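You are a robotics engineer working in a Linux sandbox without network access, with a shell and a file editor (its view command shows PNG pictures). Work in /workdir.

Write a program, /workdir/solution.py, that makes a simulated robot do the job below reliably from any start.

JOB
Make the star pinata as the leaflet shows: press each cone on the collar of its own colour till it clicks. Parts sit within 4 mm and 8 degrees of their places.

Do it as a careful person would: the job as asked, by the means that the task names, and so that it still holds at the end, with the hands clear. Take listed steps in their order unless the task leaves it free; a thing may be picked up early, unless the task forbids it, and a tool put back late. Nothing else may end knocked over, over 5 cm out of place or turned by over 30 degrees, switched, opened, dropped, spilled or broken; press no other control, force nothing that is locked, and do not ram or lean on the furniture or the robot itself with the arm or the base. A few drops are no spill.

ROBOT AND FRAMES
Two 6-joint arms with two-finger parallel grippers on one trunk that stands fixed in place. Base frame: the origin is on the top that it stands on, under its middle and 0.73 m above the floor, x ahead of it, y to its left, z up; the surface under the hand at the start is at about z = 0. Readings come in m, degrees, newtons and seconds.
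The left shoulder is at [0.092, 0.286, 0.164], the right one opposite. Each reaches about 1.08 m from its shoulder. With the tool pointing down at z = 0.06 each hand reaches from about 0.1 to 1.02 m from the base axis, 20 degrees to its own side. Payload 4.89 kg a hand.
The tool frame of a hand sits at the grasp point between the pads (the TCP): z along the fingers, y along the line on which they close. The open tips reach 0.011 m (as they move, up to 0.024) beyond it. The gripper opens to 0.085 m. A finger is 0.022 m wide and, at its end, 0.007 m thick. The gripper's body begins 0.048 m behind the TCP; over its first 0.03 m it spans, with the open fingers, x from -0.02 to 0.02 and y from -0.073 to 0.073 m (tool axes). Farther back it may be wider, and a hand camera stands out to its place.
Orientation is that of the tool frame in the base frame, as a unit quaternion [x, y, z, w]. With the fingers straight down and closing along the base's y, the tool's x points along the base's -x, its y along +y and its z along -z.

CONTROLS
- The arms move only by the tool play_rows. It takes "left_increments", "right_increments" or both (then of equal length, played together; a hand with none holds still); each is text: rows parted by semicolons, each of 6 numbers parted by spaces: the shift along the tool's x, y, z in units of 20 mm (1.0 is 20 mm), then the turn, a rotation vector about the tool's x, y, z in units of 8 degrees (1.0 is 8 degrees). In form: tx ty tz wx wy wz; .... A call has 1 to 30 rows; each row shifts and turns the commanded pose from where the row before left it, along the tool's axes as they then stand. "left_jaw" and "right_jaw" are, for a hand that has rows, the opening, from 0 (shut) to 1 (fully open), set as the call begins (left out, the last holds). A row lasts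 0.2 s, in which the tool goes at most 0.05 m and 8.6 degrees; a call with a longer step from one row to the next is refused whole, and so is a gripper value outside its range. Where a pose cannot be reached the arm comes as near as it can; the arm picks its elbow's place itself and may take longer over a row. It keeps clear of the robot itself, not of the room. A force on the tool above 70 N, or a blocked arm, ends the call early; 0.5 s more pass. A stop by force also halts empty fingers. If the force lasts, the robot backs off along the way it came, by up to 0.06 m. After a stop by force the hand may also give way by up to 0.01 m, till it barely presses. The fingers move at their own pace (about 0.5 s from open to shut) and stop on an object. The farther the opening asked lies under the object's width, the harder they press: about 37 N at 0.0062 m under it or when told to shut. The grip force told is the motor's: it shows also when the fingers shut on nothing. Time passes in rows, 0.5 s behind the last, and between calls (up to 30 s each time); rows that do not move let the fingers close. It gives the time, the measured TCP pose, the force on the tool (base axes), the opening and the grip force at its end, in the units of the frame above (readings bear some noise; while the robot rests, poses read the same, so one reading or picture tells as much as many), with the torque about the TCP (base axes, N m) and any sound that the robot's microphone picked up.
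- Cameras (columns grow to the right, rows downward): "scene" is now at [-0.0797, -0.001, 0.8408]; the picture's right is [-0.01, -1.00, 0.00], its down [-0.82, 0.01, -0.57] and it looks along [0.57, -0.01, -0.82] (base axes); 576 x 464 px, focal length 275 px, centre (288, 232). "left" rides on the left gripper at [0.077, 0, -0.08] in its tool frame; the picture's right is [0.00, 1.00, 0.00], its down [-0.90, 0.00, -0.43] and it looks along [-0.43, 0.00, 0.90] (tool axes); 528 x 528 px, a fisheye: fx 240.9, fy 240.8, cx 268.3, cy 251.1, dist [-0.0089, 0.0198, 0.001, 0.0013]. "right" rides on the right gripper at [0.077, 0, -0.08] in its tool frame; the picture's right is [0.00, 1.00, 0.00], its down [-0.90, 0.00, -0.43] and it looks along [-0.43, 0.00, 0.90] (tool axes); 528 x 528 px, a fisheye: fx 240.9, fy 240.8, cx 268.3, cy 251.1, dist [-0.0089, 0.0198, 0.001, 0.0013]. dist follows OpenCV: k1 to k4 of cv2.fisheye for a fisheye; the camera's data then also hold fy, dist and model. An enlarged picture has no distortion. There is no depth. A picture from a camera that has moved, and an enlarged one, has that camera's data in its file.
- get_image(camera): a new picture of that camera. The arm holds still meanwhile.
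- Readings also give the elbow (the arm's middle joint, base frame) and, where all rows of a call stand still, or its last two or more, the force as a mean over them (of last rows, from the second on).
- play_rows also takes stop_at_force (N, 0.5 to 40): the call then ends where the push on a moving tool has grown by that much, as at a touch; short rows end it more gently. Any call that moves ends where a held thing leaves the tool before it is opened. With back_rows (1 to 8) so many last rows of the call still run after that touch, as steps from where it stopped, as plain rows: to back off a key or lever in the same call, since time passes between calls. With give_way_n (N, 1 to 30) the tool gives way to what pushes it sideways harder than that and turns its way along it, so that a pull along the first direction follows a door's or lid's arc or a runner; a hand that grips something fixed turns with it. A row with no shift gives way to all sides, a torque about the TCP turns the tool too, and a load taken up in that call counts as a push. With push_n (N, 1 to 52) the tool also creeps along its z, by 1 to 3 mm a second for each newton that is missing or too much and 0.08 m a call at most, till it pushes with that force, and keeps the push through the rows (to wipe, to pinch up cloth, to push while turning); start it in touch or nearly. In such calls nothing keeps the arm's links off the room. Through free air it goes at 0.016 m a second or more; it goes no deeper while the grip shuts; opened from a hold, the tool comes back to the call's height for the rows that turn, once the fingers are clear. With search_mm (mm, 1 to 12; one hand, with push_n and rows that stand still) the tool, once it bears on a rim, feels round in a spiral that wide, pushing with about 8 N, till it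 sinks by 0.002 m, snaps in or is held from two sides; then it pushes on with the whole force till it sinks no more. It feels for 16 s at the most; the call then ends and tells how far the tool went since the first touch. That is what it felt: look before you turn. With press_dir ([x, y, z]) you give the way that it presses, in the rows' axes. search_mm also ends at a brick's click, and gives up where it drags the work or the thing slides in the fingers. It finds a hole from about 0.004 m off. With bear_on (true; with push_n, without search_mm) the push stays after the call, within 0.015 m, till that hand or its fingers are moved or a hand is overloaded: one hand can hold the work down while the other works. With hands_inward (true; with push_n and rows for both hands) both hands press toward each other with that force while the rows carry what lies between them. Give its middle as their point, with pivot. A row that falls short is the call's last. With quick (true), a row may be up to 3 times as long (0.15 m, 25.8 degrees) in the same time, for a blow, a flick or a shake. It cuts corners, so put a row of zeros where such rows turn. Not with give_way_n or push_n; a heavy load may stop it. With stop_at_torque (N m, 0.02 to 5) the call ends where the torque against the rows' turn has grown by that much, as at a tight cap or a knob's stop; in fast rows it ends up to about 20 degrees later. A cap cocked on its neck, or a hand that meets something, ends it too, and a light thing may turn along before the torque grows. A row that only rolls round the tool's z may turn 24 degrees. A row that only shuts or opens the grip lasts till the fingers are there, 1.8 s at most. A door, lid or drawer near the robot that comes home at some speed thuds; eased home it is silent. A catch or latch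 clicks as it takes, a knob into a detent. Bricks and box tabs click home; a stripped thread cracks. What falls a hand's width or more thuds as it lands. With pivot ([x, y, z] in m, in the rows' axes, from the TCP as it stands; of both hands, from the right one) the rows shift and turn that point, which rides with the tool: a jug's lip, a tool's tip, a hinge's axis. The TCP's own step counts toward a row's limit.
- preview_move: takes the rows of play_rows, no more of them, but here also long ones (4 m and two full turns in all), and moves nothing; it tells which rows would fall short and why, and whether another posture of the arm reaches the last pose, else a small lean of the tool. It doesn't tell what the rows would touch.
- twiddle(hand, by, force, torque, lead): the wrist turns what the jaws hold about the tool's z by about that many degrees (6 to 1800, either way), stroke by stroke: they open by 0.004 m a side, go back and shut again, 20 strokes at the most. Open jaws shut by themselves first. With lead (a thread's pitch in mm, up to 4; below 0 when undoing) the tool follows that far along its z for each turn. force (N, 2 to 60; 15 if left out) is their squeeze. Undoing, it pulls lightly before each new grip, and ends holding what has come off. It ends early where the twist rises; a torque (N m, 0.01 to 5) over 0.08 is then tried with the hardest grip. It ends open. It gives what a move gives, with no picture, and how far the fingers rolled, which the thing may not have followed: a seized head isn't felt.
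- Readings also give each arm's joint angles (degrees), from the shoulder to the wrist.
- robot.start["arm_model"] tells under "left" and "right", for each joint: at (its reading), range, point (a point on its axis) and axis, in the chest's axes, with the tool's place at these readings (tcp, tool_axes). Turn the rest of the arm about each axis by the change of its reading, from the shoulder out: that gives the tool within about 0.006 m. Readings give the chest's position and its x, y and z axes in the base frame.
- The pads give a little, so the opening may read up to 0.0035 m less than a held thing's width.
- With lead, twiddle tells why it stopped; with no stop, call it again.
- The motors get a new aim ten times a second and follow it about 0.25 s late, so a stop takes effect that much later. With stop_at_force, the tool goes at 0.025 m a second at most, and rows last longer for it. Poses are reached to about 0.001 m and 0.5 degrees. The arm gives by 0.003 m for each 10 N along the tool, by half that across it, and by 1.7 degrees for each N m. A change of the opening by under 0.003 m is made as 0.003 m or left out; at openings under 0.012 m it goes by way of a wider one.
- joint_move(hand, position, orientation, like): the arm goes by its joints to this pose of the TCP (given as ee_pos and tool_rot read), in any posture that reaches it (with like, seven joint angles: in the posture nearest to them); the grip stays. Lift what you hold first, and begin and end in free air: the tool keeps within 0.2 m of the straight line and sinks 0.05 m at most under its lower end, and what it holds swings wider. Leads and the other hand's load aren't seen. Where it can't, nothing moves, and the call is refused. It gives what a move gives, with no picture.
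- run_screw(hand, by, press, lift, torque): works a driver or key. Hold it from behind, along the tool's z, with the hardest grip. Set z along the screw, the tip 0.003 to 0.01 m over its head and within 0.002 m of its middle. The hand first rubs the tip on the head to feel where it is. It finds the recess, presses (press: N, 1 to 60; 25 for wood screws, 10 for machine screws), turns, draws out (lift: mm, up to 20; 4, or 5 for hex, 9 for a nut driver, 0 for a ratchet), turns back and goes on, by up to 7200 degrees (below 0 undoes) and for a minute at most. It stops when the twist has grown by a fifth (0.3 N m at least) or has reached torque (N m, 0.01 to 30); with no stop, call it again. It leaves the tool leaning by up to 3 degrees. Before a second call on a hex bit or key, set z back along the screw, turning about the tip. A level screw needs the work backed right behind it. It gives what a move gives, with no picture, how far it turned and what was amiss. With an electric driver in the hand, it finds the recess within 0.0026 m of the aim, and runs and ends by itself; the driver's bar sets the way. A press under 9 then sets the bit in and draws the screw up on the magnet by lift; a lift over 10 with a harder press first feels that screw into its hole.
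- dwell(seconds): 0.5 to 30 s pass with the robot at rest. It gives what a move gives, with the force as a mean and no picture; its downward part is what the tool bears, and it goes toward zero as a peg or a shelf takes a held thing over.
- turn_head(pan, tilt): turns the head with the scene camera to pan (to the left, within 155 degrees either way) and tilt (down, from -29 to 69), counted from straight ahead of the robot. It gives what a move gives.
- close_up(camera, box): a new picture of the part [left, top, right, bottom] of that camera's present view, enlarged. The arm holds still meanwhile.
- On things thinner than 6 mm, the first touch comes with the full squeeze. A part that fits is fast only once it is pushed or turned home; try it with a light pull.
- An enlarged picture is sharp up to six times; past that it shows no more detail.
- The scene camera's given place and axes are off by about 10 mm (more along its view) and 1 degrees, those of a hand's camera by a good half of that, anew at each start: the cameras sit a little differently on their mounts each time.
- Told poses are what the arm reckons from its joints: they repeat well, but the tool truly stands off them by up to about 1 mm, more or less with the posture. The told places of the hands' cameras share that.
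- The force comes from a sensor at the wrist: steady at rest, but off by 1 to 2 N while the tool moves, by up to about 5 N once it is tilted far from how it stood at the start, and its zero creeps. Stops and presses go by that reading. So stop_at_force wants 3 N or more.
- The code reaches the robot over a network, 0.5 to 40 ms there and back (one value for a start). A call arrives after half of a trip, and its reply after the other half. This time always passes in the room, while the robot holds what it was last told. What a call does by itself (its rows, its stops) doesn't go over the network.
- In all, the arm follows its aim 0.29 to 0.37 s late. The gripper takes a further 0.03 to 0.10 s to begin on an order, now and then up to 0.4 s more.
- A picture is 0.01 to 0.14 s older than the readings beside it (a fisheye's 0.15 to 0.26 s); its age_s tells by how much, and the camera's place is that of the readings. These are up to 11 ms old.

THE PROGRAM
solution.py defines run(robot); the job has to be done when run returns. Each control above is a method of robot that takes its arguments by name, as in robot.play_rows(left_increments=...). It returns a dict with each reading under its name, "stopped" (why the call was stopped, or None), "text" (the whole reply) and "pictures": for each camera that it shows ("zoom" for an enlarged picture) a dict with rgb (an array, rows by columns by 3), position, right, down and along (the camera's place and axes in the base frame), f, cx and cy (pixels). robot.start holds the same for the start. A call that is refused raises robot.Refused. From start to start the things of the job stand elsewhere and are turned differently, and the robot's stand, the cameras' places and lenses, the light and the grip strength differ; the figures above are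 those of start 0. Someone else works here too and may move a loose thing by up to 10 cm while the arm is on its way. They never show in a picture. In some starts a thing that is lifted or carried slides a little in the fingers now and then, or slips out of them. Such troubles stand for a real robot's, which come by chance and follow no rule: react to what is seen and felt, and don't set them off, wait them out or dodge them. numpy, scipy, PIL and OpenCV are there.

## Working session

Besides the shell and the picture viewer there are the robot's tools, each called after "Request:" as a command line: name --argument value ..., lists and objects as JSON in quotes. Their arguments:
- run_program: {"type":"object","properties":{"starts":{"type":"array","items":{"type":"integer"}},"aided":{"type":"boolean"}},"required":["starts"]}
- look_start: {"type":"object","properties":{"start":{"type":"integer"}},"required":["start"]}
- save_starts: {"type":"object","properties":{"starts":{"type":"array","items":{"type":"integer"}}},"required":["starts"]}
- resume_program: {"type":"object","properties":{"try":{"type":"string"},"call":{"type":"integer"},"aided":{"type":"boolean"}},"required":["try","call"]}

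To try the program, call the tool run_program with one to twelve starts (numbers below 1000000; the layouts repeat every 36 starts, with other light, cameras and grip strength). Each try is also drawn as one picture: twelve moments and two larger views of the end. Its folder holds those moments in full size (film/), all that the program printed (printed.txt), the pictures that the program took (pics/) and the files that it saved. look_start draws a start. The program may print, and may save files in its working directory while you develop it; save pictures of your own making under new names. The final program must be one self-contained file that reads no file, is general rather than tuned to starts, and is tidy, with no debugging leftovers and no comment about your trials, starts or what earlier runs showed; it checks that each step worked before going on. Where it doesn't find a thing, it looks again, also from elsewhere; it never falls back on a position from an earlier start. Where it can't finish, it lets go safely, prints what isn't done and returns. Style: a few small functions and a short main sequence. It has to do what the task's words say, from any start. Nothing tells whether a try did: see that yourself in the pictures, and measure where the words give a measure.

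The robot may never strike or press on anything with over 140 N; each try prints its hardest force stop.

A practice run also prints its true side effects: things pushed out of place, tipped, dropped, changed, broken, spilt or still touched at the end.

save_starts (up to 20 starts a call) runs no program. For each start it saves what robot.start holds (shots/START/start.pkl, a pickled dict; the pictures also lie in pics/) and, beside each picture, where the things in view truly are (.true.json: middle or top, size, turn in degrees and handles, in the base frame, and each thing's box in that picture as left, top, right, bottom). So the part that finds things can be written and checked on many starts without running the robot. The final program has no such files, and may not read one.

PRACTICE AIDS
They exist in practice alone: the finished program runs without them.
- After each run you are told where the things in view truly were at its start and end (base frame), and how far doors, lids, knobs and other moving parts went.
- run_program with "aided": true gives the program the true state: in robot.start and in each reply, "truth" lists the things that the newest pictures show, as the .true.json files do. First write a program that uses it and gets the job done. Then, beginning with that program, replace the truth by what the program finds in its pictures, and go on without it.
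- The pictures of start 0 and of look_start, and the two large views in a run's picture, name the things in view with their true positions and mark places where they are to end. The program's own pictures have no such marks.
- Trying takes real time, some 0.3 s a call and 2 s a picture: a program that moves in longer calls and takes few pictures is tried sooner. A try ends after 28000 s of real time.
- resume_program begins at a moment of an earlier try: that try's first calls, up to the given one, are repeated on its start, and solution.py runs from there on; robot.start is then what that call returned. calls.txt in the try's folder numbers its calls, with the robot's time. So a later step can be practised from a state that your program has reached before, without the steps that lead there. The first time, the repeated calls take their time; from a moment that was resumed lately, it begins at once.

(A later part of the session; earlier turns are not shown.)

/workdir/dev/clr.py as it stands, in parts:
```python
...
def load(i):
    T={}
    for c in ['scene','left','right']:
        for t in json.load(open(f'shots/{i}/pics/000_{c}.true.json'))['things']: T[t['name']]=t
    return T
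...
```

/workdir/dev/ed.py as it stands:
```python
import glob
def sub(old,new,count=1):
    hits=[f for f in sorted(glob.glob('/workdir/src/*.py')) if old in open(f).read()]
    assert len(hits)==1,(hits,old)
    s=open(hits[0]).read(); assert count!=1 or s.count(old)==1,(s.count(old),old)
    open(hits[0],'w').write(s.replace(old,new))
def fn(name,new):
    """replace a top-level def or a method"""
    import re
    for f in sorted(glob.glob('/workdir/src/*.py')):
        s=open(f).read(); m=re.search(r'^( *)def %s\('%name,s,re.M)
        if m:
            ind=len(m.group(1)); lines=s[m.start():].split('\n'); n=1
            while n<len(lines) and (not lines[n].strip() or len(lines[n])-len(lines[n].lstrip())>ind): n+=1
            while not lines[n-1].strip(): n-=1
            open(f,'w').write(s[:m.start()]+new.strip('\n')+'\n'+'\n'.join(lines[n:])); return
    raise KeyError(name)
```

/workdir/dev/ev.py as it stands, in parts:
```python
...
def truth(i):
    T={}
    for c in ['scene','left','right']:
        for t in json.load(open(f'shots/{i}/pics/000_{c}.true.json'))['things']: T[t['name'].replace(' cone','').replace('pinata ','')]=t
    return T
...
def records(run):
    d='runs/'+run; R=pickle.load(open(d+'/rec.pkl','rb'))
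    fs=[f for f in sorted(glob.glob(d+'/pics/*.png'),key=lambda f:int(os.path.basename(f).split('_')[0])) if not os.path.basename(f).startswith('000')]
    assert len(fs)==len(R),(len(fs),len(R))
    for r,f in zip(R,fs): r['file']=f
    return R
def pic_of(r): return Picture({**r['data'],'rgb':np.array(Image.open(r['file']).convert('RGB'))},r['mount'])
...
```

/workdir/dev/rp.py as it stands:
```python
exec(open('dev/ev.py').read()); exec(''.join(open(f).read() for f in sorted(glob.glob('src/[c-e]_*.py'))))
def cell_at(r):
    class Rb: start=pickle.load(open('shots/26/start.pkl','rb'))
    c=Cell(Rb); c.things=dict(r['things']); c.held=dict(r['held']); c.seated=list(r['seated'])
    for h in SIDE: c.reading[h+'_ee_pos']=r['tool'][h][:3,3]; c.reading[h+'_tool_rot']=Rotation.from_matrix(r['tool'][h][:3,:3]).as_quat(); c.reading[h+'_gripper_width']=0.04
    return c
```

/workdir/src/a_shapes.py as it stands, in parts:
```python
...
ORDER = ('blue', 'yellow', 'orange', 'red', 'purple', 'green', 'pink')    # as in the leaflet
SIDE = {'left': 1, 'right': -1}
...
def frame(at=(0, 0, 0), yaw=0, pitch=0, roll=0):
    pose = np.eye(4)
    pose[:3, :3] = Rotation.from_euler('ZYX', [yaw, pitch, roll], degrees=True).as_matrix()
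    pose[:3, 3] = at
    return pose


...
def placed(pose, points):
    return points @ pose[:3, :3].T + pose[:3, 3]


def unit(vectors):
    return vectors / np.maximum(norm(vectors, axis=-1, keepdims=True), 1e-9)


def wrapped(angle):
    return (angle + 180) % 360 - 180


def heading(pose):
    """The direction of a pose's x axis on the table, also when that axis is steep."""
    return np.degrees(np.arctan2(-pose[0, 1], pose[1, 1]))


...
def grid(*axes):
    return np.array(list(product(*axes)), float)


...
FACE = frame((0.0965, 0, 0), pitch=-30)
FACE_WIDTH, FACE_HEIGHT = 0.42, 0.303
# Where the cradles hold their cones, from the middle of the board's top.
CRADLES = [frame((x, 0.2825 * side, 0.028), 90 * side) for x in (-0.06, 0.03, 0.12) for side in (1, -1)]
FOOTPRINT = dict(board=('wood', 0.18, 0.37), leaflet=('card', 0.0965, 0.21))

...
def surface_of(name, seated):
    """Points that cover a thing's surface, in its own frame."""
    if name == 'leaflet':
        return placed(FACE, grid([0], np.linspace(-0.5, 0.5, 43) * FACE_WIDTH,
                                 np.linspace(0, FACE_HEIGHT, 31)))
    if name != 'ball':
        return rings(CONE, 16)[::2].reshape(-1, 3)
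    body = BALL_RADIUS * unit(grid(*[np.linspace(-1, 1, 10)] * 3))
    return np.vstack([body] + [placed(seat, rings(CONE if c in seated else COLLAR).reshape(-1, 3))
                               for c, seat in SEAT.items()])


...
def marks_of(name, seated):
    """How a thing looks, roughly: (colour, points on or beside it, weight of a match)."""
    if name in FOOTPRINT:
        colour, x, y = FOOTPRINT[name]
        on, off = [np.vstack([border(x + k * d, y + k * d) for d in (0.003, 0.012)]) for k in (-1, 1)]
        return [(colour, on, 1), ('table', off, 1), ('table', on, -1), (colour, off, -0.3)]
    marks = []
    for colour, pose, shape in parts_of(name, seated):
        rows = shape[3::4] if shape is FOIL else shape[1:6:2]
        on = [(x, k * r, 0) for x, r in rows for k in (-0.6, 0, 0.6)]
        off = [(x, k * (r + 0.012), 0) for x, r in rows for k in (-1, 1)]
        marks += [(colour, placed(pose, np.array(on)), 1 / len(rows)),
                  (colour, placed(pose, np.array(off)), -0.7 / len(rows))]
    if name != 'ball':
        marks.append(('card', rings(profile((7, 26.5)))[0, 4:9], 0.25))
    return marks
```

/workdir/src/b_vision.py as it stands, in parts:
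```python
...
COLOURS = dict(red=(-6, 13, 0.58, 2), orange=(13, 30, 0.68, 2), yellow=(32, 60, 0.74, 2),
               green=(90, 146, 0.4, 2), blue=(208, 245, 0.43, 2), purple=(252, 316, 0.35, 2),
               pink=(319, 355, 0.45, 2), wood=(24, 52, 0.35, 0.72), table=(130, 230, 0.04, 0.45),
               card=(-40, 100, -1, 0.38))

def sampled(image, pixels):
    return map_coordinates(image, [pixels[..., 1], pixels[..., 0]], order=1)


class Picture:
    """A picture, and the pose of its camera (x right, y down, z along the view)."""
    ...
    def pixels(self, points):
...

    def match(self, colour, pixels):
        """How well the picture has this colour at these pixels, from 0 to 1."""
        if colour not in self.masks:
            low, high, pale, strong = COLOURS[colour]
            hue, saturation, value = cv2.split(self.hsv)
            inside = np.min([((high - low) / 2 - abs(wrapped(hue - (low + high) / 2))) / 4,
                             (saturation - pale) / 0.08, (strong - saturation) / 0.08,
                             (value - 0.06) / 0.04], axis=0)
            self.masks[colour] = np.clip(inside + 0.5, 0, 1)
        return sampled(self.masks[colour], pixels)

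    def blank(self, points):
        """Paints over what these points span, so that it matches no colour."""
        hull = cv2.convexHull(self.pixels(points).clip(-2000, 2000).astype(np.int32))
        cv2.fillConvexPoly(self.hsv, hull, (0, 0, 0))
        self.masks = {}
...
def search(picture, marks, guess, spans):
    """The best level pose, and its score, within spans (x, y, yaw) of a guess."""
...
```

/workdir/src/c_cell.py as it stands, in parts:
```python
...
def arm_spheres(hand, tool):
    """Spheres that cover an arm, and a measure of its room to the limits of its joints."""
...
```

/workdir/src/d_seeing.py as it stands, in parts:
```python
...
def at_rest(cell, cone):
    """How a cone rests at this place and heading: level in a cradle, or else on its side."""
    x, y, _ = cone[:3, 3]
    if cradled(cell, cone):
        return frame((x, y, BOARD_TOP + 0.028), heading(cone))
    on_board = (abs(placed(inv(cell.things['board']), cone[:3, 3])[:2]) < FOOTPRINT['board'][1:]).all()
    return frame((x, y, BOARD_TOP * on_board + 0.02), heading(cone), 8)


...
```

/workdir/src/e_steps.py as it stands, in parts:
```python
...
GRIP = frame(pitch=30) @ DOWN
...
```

View /workdir/m.png

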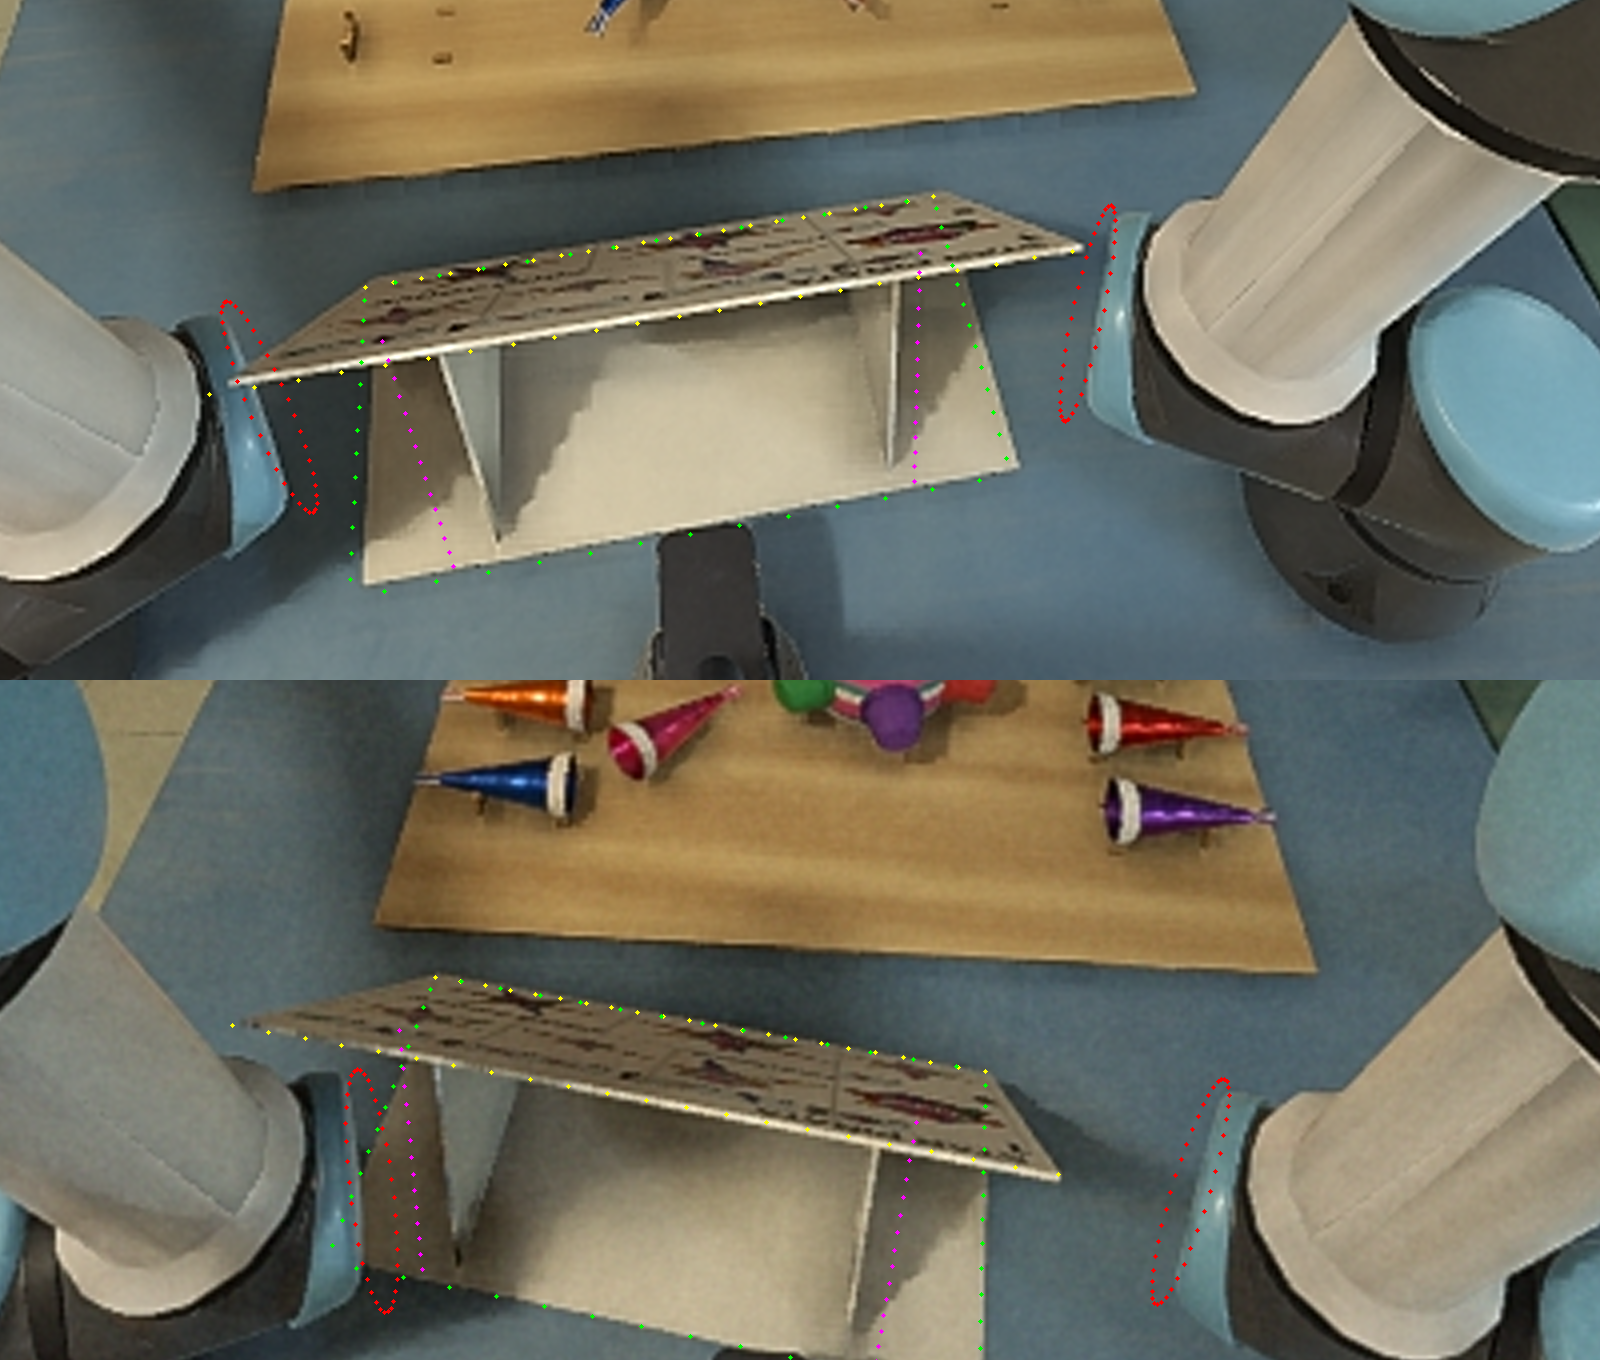

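```bash
cd /workdir && cp -r src src_024 && python3 - <<'E'
import sys; sys.path.insert(0,'/workdir/dev')
from ed import *
sub('''FOOTPRINT = dict(board=('wood', 0.18, 0.37), leaflet=('card', 0.0965, 0.21))''','''FOOTPRINT = dict(board=(0.18, 0.37), leaflet=(0.0965, 0.21))    # half of the depth and the width''')
sub('''FACE_WIDTH, FACE_HEIGHT = 0.42, 0.303''','''FACE_HEIGHT = 0.303''')
sub('''        return placed(FACE, grid([0], np.linspace(-0.5, 0.5, 43) * FACE_WIDTH,
                                 np.linspace(0, FACE_HEIGHT, 31)))
''','''        face = placed(FACE, grid([0], np.linspace(-0.21, 0.21, 43), np.linspace(0, FACE_HEIGHT, 31)))
        props = [np.linspace((-0.085, y, 0), (-0.03, y, 0.22), 20) for y in (-0.126, 0.126)]
        return np.vstack([face] + props)
''')
sub('''    if name == 'leaflet':
        face =''','''    if name.startswith('leaflet'):
        face =''')
fn('border','''
def border(name, margin):
    """Points around the outline of the board or the leaflet, this far outside it."""
    half_x, half_y = np.add(FOOTPRINT[name], margin)
    steps = np.linspace(-0.9, 0.9, 13)
    foot = np.vstack([grid([-1, 1], steps, [0]), grid(steps, [-1, 1], [0])]) * [half_x, half_y, 0]
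    face = placed(FACE, grid([0], [-half_y, half_y], (steps + 1) / 2 * FACE_HEIGHT))
    return np.vstack([foot, face]) if name == 'leaflet' else foot
''')
sub('''        colour, x, y = FOOTPRINT[name]
        on, off = [np.vstack([border(x + k * d, y + k * d) for d in (0.003, 0.012)]) for k in (-1, 1)]
        return [(colour, on, 1), ('table', off, 1), ('table', on, -1), (colour, off, -0.3)]
''','''        return [('warm', border(name, margin), -np.sign(margin))
                for margin in (-0.012, -0.004, 0.004, 0.012)]
''')
sub('''pink=(319, 355, 0.45, 2), wood=(24, 52, 0.35, 0.72), table=(130, 230, 0.04, 0.45),
               card=(-40, 100, -1, 0.38))''','''pink=(319, 355, 0.45, 2), card=(-40, 100, -1, 0.38))''')
fn('match','''
    def match(self, colour, pixels):
        """How well the picture has this colour at these pixels, from 0 to 1."""
        if colour not in self.masks:
            hue, saturation, value = cv2.split(self.hsv)
            if colour == 'warm':    # like wood or card, unlike the blue table
                inside = saturation * np.cos(np.radians(hue - 35)) / 0.6
            else:
                low, high, pale, strong = COLOURS[colour]
                inside = np.min([((high - low) / 2 - abs(wrapped(hue - (low + high) / 2))) / 4,
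                                 (saturation - pale) / 0.08, (strong - saturation) / 0.08,
                                 (value - 0.06) / 0.04], axis=0)
            self.masks[colour] = np.clip(inside + 0.5, 0, 1)
        return sampled(self.masks[colour], pixels)
''')
sub("< FOOTPRINT['board'][1:]).all()","< FOOTPRINT['board']).all()")
E
cat > dev/leaf6.py <<'E'
exec(open('dev/ev.py').read())
import collections
shots=sorted(int(d) for d in os.listdir('shots'))
LT=collections.defaultdict(list)
for i in shots:
    T=truth(i)
    if 'leaflet' in T: LT[i%36].append((*T['leaflet']['centre'][:2],T['leaflet']['yaw']-90))
runs=[d[5:] for d in sorted(glob.glob('runs/0[12][84]*')) if os.path.exists(d+'/rec.pkl') and d[5:8] in('018','024')]
RR={d:records(d) for d in runs}
for d,R in RR.items():
    for r in R[:10]:
        if 'leaflet' in r['truth']: t=r['truth']['leaflet']; LT[int(d.split('start')[1])%36].append((*t['centre'][:2],t['yaw']-90)); break
if 'v' in sys.argv: print({k:sorted(set(v)) for k,v in sorted(LT.items())})
def test(p,T,lay):
    out=[]
    for name,g,sp in (('leaflet',frame((0.2,0,0)),(0.1,0.24,24)),('board',frame((0.52,0,0.009)),(0.12,0.2,6))):
        pose,sc=search(p,marks_of(name,()),g,sp)
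        t=(*T['board']['centre'][:2],T['board']['yaw']-90) if name=='board' and 'board' in T else LT[lay][0] if name=='leaflet' and LT[lay] else [np.nan]*3
        out+=[sc,*(1000*(pose[:2,3]-t[:2])),wrapped(heading(pose)-t[2])]
    return out
np.set_printoptions(precision=2,suppress=True,linewidth=150)
A=np.array([test(Picture(pickle.load(open(f'shots/{i}/start.pkl','rb'))['pictures']['scene'],np.eye(4)),truth(i),i%36) for i in shots])
tags=[(d,i) for d,R in RR.items() for i,r in enumerate(R) if i and r['who']=='get_ready']
B=np.array([test(pic_of(RR[d][i]),RR[d][i]['truth'],int(d.split('start')[1])%36) for d,i in tags])
for M in (A,B):
    print(len(M)); [print(f.__name__,f(M,0)) for f in (np.nanmin,np.nanmean,np.nanmax,np.nanstd)]
print('rel y',np.nanmin(A[:,2]-A[:,6]),np.nanmax(A[:,2]-A[:,6]))
if 'v' in sys.argv:
    for t,b in zip(tags,B): print(t,b)
E
python3 dev/leaf6.py v
```

```text
{1: [(0.221, 0.118, 4.0)], 2: [(0.215, 0.119, 3.0)], 3: [(0.164, -0.059, 2.0)], 4: [(0.212, 0.022, -2.0)], 5: [(0.207, 0.017, 4.0)], 6: [(0.203, 0.11, -8.0)], 7: [(0.186, 0.003, -9.0)], 8: [(0.199, 0.03, 12.0)], 9: [(0.198, 0.063, -7.0)], 10: [(0.183, -0.019, 3.0)], 11: [(0.186, 0.024, 5.0)], 12: [(0.176, -0.028, -4.0)], 13: [(0.16, 0.002, 0.0)], 14: [(0.174, 0.039, -3.0)], 16: [(0.179, 0.033, -2.0)], 17: [(0.167, 0.019, -3.0)], 19: [(0.202, 0.083, 11.0)], 20: [(0.205, -0.011, 8.0)], 22: [(0.203, -0.002, 0.0)], 23: [(0.197, -0.004, 6.0)], 24: [(0.201, 0.005, 3.0)], 25: [(0.175, -0.047, 3.0), (0.178, -0.048, 4.0)], 26: [(0.2, -0.002, 2.0)], 27: [(0.19, 0.084, -4.0)], 28: [(0.16, 0.002, 0.0)], 29: [(0.21, 0.102, 0.0)], 30: [(0.181, 0.031, 2.0)], 31: [(0.203, 0.021, -2.0)], 32: [(0.186, -0.134, 1.0)], 33: [(0.217, -0.014, -5.0)], 35: [(0.198, -0.019, 10.0)]}
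76
nanmin [  0.31 -19.   -24.    -2.     0.3  -27.   -32.    -1.12]
nanmean [ 0.42  5.26  3.05  0.11  0.49 -2.13  0.61  0.04]
nanmax [ 0.52 32.   25.    1.5   0.73 26.   27.    1.5 ]
nanstd [ 0.05 10.82 11.79  0.74  0.11 12.04 13.9   0.63]
24
nanmin [ 0.34  4.   -2.   -8.    0.43 -3.    0.   -0.38]
nanmean [ 0.42 11.12  2.75 -1.04  0.55 -0.67  1.67  0.05]
nanmax [ 0.48 45.   14.    1.5   0.74  2.    4.    0.75]
nanstd [0.04 9.61 3.49 2.35 0.07 1.39 1.25 0.37]
rel y -8.999999999999947 14.000000000000018
('018_start1', 9) [ 0.36  5.   -1.    0.5   0.52  0.    3.    0.75]
('018_start10', 9) [0.42 7.   1.   0.   0.54 0.   3.   0.38]
('018_start17', 9) [ 0.44 29.    8.   -6.    0.6   0.    1.   -0.38]
('018_start19', 11) [ 0.42 15.    4.   -2.    0.57  0.    1.    0.  ]
('018_start2', 9) [0.37 5.   1.   0.   0.55 0.   0.   0.  ]
('018_start22', 9) [0.41 8.   2.   0.   0.47 0.   3.   0.  ]
('018_start24', 9) [0.48 4.   4.   0.   0.55 0.   0.   0.  ]
('018_start3', 9) [ 0.44 11.    2.    1.    0.57  0.    4.    0.  ]
('018_start35', 9) [ 0.41  7.    4.    0.5   0.48 -3.    1.    0.38]
('018_start5', 9) [ 0.46  7.    1.   -1.    0.56   nan   nan   nan]
('018_start7', 9) [ 0.4   7.    3.    1.5   0.59 -3.    3.    0.75]
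('018_start9', 9) [ 0.46  7.    0.   -0.5   0.56  0.    1.   -0.38]
('024_start11', 9) [ 0.48 13.    0.   -2.    0.62  0.    1.    0.  ]
('024_start13', 10) [ 0.37  9.   -2.    0.    0.48 -1.    2.    0.38]
('024_start14', 9) [ 0.4   4.    3.    0.    0.46 -3.    0.   -0.38]
('024_start17', 9) [ 0.45 29.    8.   -6.    0.61  0.    1.   -0.38]
('024_start25', 9) [ 0.47  9.    2.    0.    0.68  2.    3.   -0.38]
('024_start28', 9) [0.44 9.   1.   0.   0.58  nan  nan  nan]
('024_start30', 9) [ 0.4  45.   14.   -8.    0.43   nan   nan   nan]
('024_start37', 9) [0.41 5.   2.   0.5  0.74 0.   3.   0.38]
('024_start38', 9) [ 0.34 14.    7.   -3.    0.48 -3.    3.   -0.38]
('024_start53', 9) [ 0.42  5.   -1.    0.    0.57 -3.    1.    0.38]
('024_start8', 9) [0.45 6.   3.   0.   0.52 0.   0.   0.38]
('024_start9', 9) [ 0.47  7.    0.   -0.5   0.55  0.    1.   -0.38]
```

```bash
cd /workdir && cat > dev/leaf2.py <<'E'
exec(open('dev/ev.py').read())
ims=[]
for a in sys.argv[1:]:
    run,k=a.split(':'); r=records(run)[int(k)]
    p=pic_of(r); pose,sc=search(p,marks_of('leaflet',()),frame((0.2,0,0)),(0.1,0.24,24))
    im=cv2.resize(p.data['rgb'],None,fx=2,fy=2,interpolation=cv2.INTER_CUBIC)
    for q in p.pixels(placed(pose,border('leaflet',0))): cv2.circle(im,(int(q[0]*2+.5),int(q[1]*2+.5)),2,(255,255,0),-1)
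    im=im[500:860,250:900].copy()
    cv2.putText(im,'%s %.2f'%(a,sc),(5,30),0,1,(255,255,0),2); ims.append(im)
W=np.vstack([np.hstack(ims[i:i+2]) for i in range(0,len(ims),2)]); Image.fromarray(W).save('m.png')
E
python3 dev/leaf2.py 024_start17:0 024_start17:9 024_start30:0 024_start30:9 024_start38:0 024_start38:9
```

```text
(no output)
```

View /workdir/m.png

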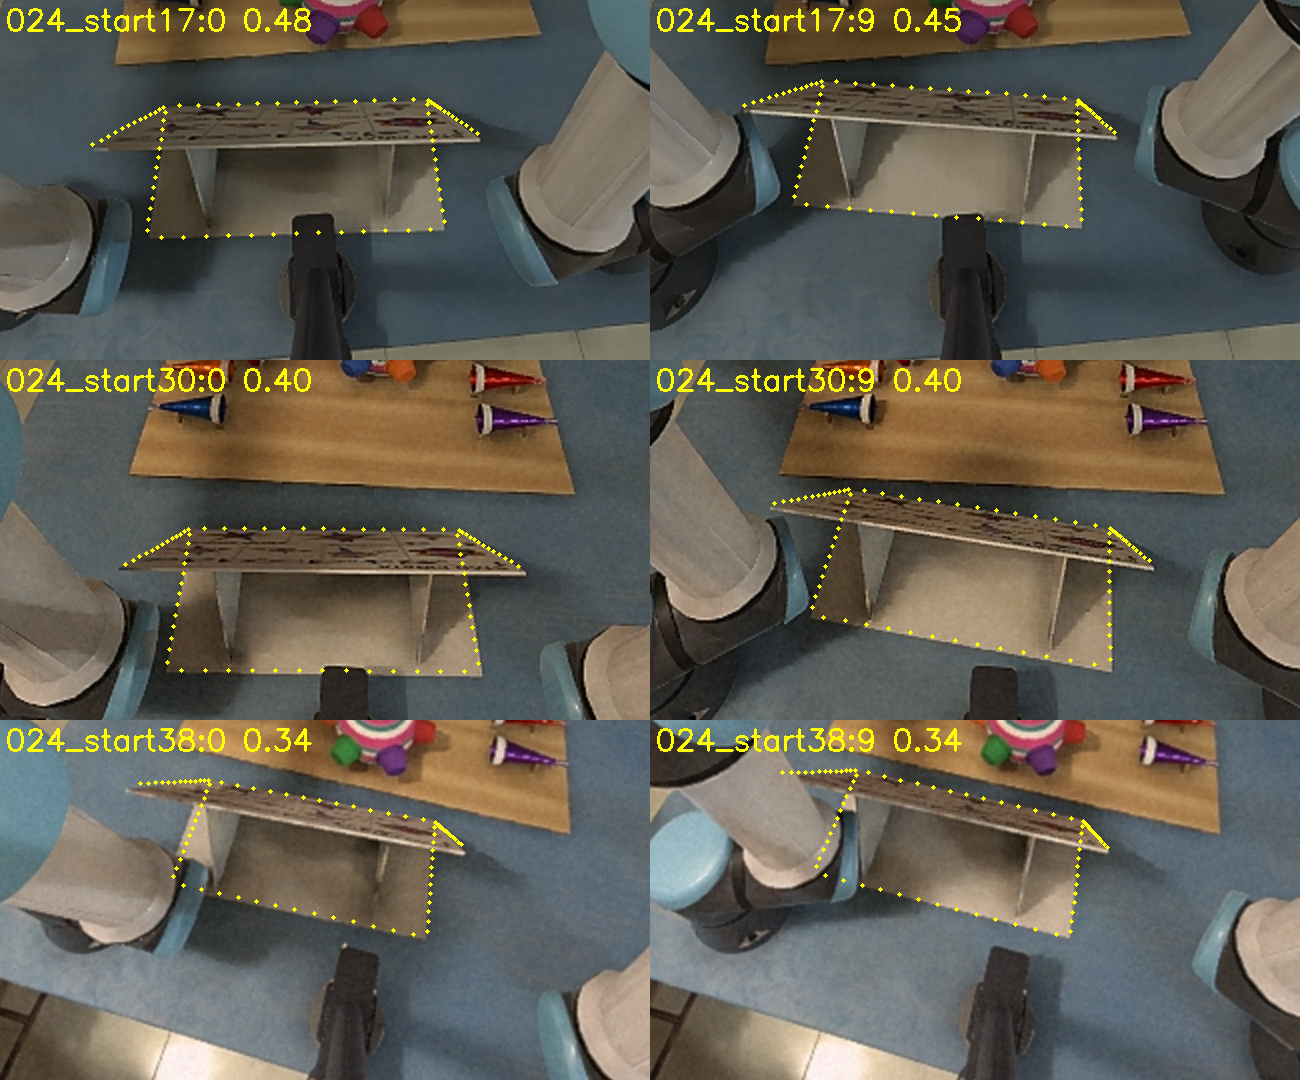

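```bash
cd /workdir && cat > /tmp/a.py <<'E'
exec(open('dev/rp.py').read())
def cyl(S,sh,inward,L,R):
    d=S-sh; a=d@inward; r=norm(d-a[:,None]*inward,axis=1)
    return np.where((a<L)&(r<R),np.maximum(a-L,r-R),np.hypot(np.maximum(a-L,0),np.maximum(r-R,0))).min()
for run,i in (('024_start17',9),('024_start30',9),('024_start38',9),('018_start19',11),('024_start11',9),('024_start11',67),('024_start11',69),('024_start53',73),('024_start53',79)):
    R=records(run); r=R[i]; pose,_=search(pic_of(r),marks_of('leaflet',()),frame((0.2,0,0)),(0.1,0.24,24))
    S=placed(pose,surface_of('leaflet',()))
    out=[]
    for k in (range(2,10) if i<12 else [i]):
        a,_=arm_spheres('left',R[k]['tool']['left']); sh=a[0,:3]; inward=unit(sh-[0.06,0.42,0.164])
        out.append('%.0f:%.0f/%.0f/%.0f'%(np.degrees(np.arcsin(inward[0])),1000*cyl(S,sh,inward,0.068,0.055),1000*(norm(S-(sh+0.02*inward),axis=1).min()-0.06),1000*(cdist(a[:,:3],S).min(1)-a[:,3]).min()))
    print(run,i,pose[:2,3].round(3),round(heading(pose)),r['tool']['left'][:3,3].round(2),*dict.fromkeys(out))
E
python3 /tmp/a.py; sed -n 1,14p runs/024_start30/calls.txt | cut -c1-200
```

```text
024_start17 9 [0.196 0.027] -9 [0.6  0.43 0.26] -7:94/105/94 -42:171/188/134 -40:169/184/127 -38:167/179/126 28:23/34/25
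024_start30 9 [0.226 0.045] -6 [0.54 0.43 0.26] -1:89/100/88 -30:164/174/108 -28:162/170/99 -26:160/164/101 31:25/38/28 31:26/38/28
024_start38 9 [0.229 0.126] 0 [0.54 0.33 0.26] -1:71/66/80 -30:115/140/120 -28:115/136/112 -26:114/129/111 20:4/12/23
018_start19 11 [0.217 0.087] 9 [0.46 0.33 0.26] -11:74/75/46 -35:107/128/70 -33:105/125/63 -31:103/121/63 6:22/35/28
024_start11 9 [0.199 0.024] 3 [0.46 0.38 0.26] -1:61/59/55 -30:129/127/68 -28:126/123/58 -26:122/118/60 14:17/27/33
024_start11 67 [0.199 0.009] 3 [0.54 0.38 0.26] 25:19/20/33
024_start11 69 [0.199 0.009] 3 [0.54 0.38 0.26] 26:19/20/33
024_start53 73 [0.193 0.021] -9 [0.6  0.43 0.26] 28:25/35/29
024_start53 79 [0.196 0.021] -9 [0.6  0.43 0.26] 28:27/37/30
1 0.0 s get_image
2 0.7 s close_up
3 6.7 s close_up
4 12.4 s play_rows
5 18.2 s play_rows
6 18.2 s close_up
7 22.8 s play_rows
8 22.8 s close_up
9 27.3 s play_rows
10 27.3 s close_up
11 31.8 s play_rows
12 36.2 s play_rows
13 40.3 s play_rows
14 40.3 s close_up
```

```bash
cd /workdir && cat > /tmp/a.py <<'E'
exec(open('dev/rp.py').read())
import matplotlib; matplotlib.use('Agg'); import matplotlib.pyplot as plt
E
python3 /tmp/a.py 2>&1 | tail -1; cat > /tmp/a.py <<'E'
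exec(open('dev/rp.py').read())
def local(hand,tool,pose):
    a,_=arm_spheres(hand,tool); sh=a[0,:3]; inward=unit(sh-[0.06,0.42*SIDE[hand],0.164]); along=unit(a[1,:3]-sh); fw=np.cross(inward,along)*-SIDE[hand]
    fw*=np.sign(fw[0])
    E=placed(pose@FACE,grid([0],[0.21*SIDE[hand]],[0.14,0.18,0.22,0.26,0.303]))-sh
    return 'pan %.0f lift %.0f '%(np.degrees(np.arcsin(inward[0])),np.degrees(np.arccos(along[2]))*np.sign(along[0]))+' '.join('(%d,%d,%d)'%tuple(1000*np.array([e@inward,e@fw,e@along])) for e in E)
est=lambda r:search(pic_of(r),marks_of('leaflet',()),frame((0.2,0,0)),(0.1,0.24,24))[0]
for run,i in (('024_start17',9),('024_start30',9),('024_start38',9),('018_start19',11),('024_start11',9),('024_start11',69),('024_start53',73)):
    R=records(run); r=R[i]; print(run,i,local('left',r['tool']['left'],est(r)))
print()
for d in sorted(glob.glob('runs/024*')+glob.glob('runs/018*')):
    R=records(d[5:]); idx=[i for i,r in enumerate(R) if i and r['who'] in('get_ready','place_leaflet')]
    first=min(i for i,r in enumerate(R) if i>9 and r['who']=='survey')
    a=max(i for i in idx if i<first); b=min([i for i in idx if i>first] or [a]); pa,pb=est(R[a]),est(R[b])
    g=[]
    for hand in SIDE:
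        tools=[r['tool'][hand] for r in R[a:b]]+[r['things'][c]@GRIP for r in R[first+1:first+2] for c in ORDER[:6] if c in r['things'] and SIDE[hand]*r['things'][c][1,3]>0]
        S=placed(pa,surface_of('leaflet',()))
        g.append(min(round(1000*(cdist(x[:,:3],S).min(1)-x[:,3]).min()) for x in [arm_spheres(hand,t)[0] for t in tools]))
    print(d[5:],(1000*pa[:2,3]).round(),round(heading(pa)),'change',(1000*(pb-pa)[:2,3]).round(),round(heading(pb)-heading(pa)),'gaps',g)
E
python3 /tmp/a.py
```

```text
ModuleNotFoundError: No module named 'matplotlib'
024_start17 9 pan 28 lift 8 (120,89,-30) (108,69,1) (96,48,33) (84,27,65) (71,5,100)
024_start30 9 pan 31 lift 0 (116,97,-42) (104,81,-7) (92,65,26) (80,49,61) (68,31,98)
024_start38 9 pan 20 lift -2 (7,153,-48) (0,135,-12) (-5,118,22) (-12,100,57) (-20,81,95)
018_start19 11 pan 6 lift -13 (0,122,-73) (0,110,-34) (1,99,3) (2,87,41) (3,75,83)
024_start11 9 pan 14 lift -14 (78,92,-68) (74,82,-29) (70,71,8) (67,61,47) (63,50,88)
024_start11 69 pan 26 lift -1 (108,52,-43) (101,34,-8) (93,16,26) (85,-1,61) (77,-20,98)
024_start53 73 pan 28 lift 8 (124,83,-31) (112,63,0) (100,42,32) (88,21,64) (75,0,99)

018_start1 [190.  -6.] -2 change [0. 0.] 0 gaps [12, 19]
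018_start10 [190.  -3.] 0 change [0. 0.] 0 gaps [32, 24]
018_start17 [196.  27.] -9 change [0. 0.] 0 gaps [12, 61]
018_start19 [190.   6.] 0 change [0. 0.] 0 gaps [18, 35]
018_start2 [190.   9.] 0 change [-0.  3.] 0 gaps [21, 33]
018_start22 [211.   0.] 0 change [0. 0.] 0 gaps [4, 35]
018_start24 [205.   9.] 3 change [0. 0.] 0 gaps [23, 42]
018_start3 [190.  -3.] 0 change [0. 0.] 0 gaps [29, 27]
018_start35 [205. -15.] 10 change [0. 0.] 0 gaps [47, 32]
018_start5 [190.   0.] 0 change [0. 0.] 0 gaps [27, 27]
018_start7 [193.   6.] -7 change [ 0. -3.] 0 gaps [30, 32]
018_start9 [190.   0.] 0 change [0. 0.] 0 gaps [13, 29]
024_start11 [190.   0.] 0 change [0. 0.] 0 gaps [27, 30]
024_start13 [193.   3.] 0 change [ 0. -9.] 0 gaps [33, 37]
024_start14 [190.  -3.] 0 change [0. 0.] 0 gaps [32, 24]
024_start17 [196.  27.] -9 change [0. 0.] 0 gaps [12, 61]
024_start25 [196.  -6.] 2 change [ 0. -3.] 0 gaps [37, 27]
024_start28 [169.   3.] 0 change [0. 0.] 0 gaps [23, 29]
024_start30 [196.  -6.] 0 change [0. 0.] 0 gaps [36, 24]
024_start37 [193.  12.] 0 change [-30.  -6.] -6 gaps [9, 38]
024_start38 [187.   3.] 0 change [3. 3.] 0 gaps [26, 27]
024_start53 [193.   0.] 0 change [0. 0.] 0 gaps [23, 31]
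024_start8 [190.   3.] 0 change [0. 0.] 0 gaps [11, 28]
024_start9 [190.   0.] 0 change [0. 0.] 0 gaps [26, 30]
```

```bash
cd /workdir && cat > /tmp/a.py <<'E'
exec(open('dev/rp.py').read())
def cyl(hand,tool,S,L=0.088,R=0.07):
    a,_=arm_spheres(hand,tool); sh=a[0,:3]; inward=unit(sh-[0.06,0.42*SIDE[hand],0.164])
    d=S-sh; a=d@inward; r=norm(d-a[:,None]*inward,axis=1)
    return round(1000*np.where((a<L)&(r<R),np.maximum(a-L,r-R),np.hypot(np.maximum(a-L,0),np.maximum(r-R,0))).min())
est=lambda r:search(pic_of(r),marks_of('leaflet',()),frame((0.2,0,0)),(0.1,0.24,24))[0]
for run,i in (('024_start17',9),('024_start30',9),('024_start38',9),('018_start19',11),('024_start11',9),('024_start11',69),('024_start53',73)):
    R=records(run); r=R[i]; print(run,i,cyl('left',r['tool']['left'],placed(est(r),surface_of('leaflet',()))),end='; ')
print()
for d in sorted(glob.glob('runs/024*')+glob.glob('runs/018*')):
    R=records(d[5:]); idx=[i for i,r in enumerate(R) if i and r['who'] in('get_ready','place_leaflet')]
    first=min(i for i,r in enumerate(R) if i>9 and r['who']=='survey')
    a=max(i for i in idx if i<first); b=min([i for i in idx if i>first] or [a]); pa,pb=est(R[a]),est(R[b])
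    g=[]
    for hand in SIDE:
        S=placed(pa,surface_of('leaflet',()))
        g.append(min([(cyl(hand,r['tool'][hand],S),r['who']) for r in R[a:b]]+[(cyl(hand,r['things'][c]@GRIP,S),'cradle') for r in R[first+1:first+2] for c in ORDER[:6] if c in r['things'] and SIDE[hand]*r['things'][c][1,3]>0]))
    print(d[5:],(1000*pa[:2,3]).round(),round(heading(pa)),'change',(1000*(pb-pa)[:2,3]).round() if b>a else '?',round(heading(pb)-heading(pa)),'gaps',g)
E
python3 /tmp/a.py
```

```text
024_start17 9 -1; 024_start30 9 2; 024_start38 9 -11; 018_start19 11 -1; 024_start11 9 0; 024_start11 69 -3; 024_start53 73 0; 
018_start1 [190.  -6.] -2 change [0. 0.] 0 gaps [(9, 'cradle'), (-2, 'line_up')]
018_start10 [190.  -3.] 0 change [0. 0.] 0 gaps [(5, 'cradle'), (2, 'look_at')]
018_start17 [196.  27.] -9 change [0. 0.] 0 gaps [(-2, 'get_ready'), (23, 'line_up')]
018_start19 [190.   6.] 0 change [0. 0.] 0 gaps [(-1, 'look_at'), (8, 'cradle')]
018_start2 [190.   9.] 0 change [-0.  3.] 0 gaps [(-4, 'cradle'), (11, 'line_up')]
018_start22 [211.   0.] 0 change [0. 0.] 0 gaps [(12, 'cradle'), (12, 'get_ready')]
018_start24 [205.   9.] 3 change [0. 0.] 0 gaps [(-2, 'look_at'), (20, 'get_ready')]
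018_start3 [190.  -3.] 0 change [0. 0.] 0 gaps [(6, 'look_at'), (1, 'cradle')]
018_start35 [205. -15.] 10 change [0. 0.] 0 gaps [(14, 'pick_up'), (16, 'get_ready')]
018_start5 [190.   0.] 0 change [0. 0.] 0 gaps [(2, 'look_at'), (3, 'cradle')]
018_start7 [193.   6.] -7 change [ 0. -3.] 0 gaps [(9, 'cradle'), (3, 'cradle')]
018_start9 [190.   0.] 0 change [0. 0.] 0 gaps [(4, 'look_at'), (3, 'cradle')]
024_start11 [190.   0.] 0 change [0. 0.] 0 gaps [(3, 'look_at'), (3, 'cradle')]
024_start13 [193.   3.] 0 change [ 0. -9.] 0 gaps [(1, 'look_at'), (6, 'pick_up')]
024_start14 [190.  -3.] 0 change [0. 0.] 0 gaps [(5, 'cradle'), (2, 'line_up')]
024_start17 [196.  27.] -9 change [0. 0.] 0 gaps [(-1, 'get_ready'), (23, 'line_up')]
024_start25 [196.  -6.] 2 change [ 0. -3.] 0 gaps [(10, 'cradle'), (2, 'line_up')]
024_start28 [169.   3.] 0 change [0. 0.] 0 gaps [(-7, 'pick_up'), (-2, 'cradle')]
024_start30 [196.  -6.] 0 change [0. 0.] 0 gaps [(10, 'cradle'), (0, 'cradle')]
024_start37 [193.  12.] 0 change [-30.  -6.] -6 gaps [(-5, 'cradle'), (15, 'look_at')]
024_start38 [187.   3.] 0 change [3. 3.] 0 gaps [(-1, 'cradle'), (5, 'line_up')]
024_start53 [193.   0.] 0 change [0. 0.] 0 gaps [(4, 'look_at'), (4, 'cradle')]
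024_start8 [190.   3.] 0 change [0. 0.] 0 gaps [(0, 'cradle'), (6, 'line_up')]
024_start9 [190.   0.] 0 change [0. 0.] 0 gaps [(3, 'pick_up'), (3, 'cradle')]
```

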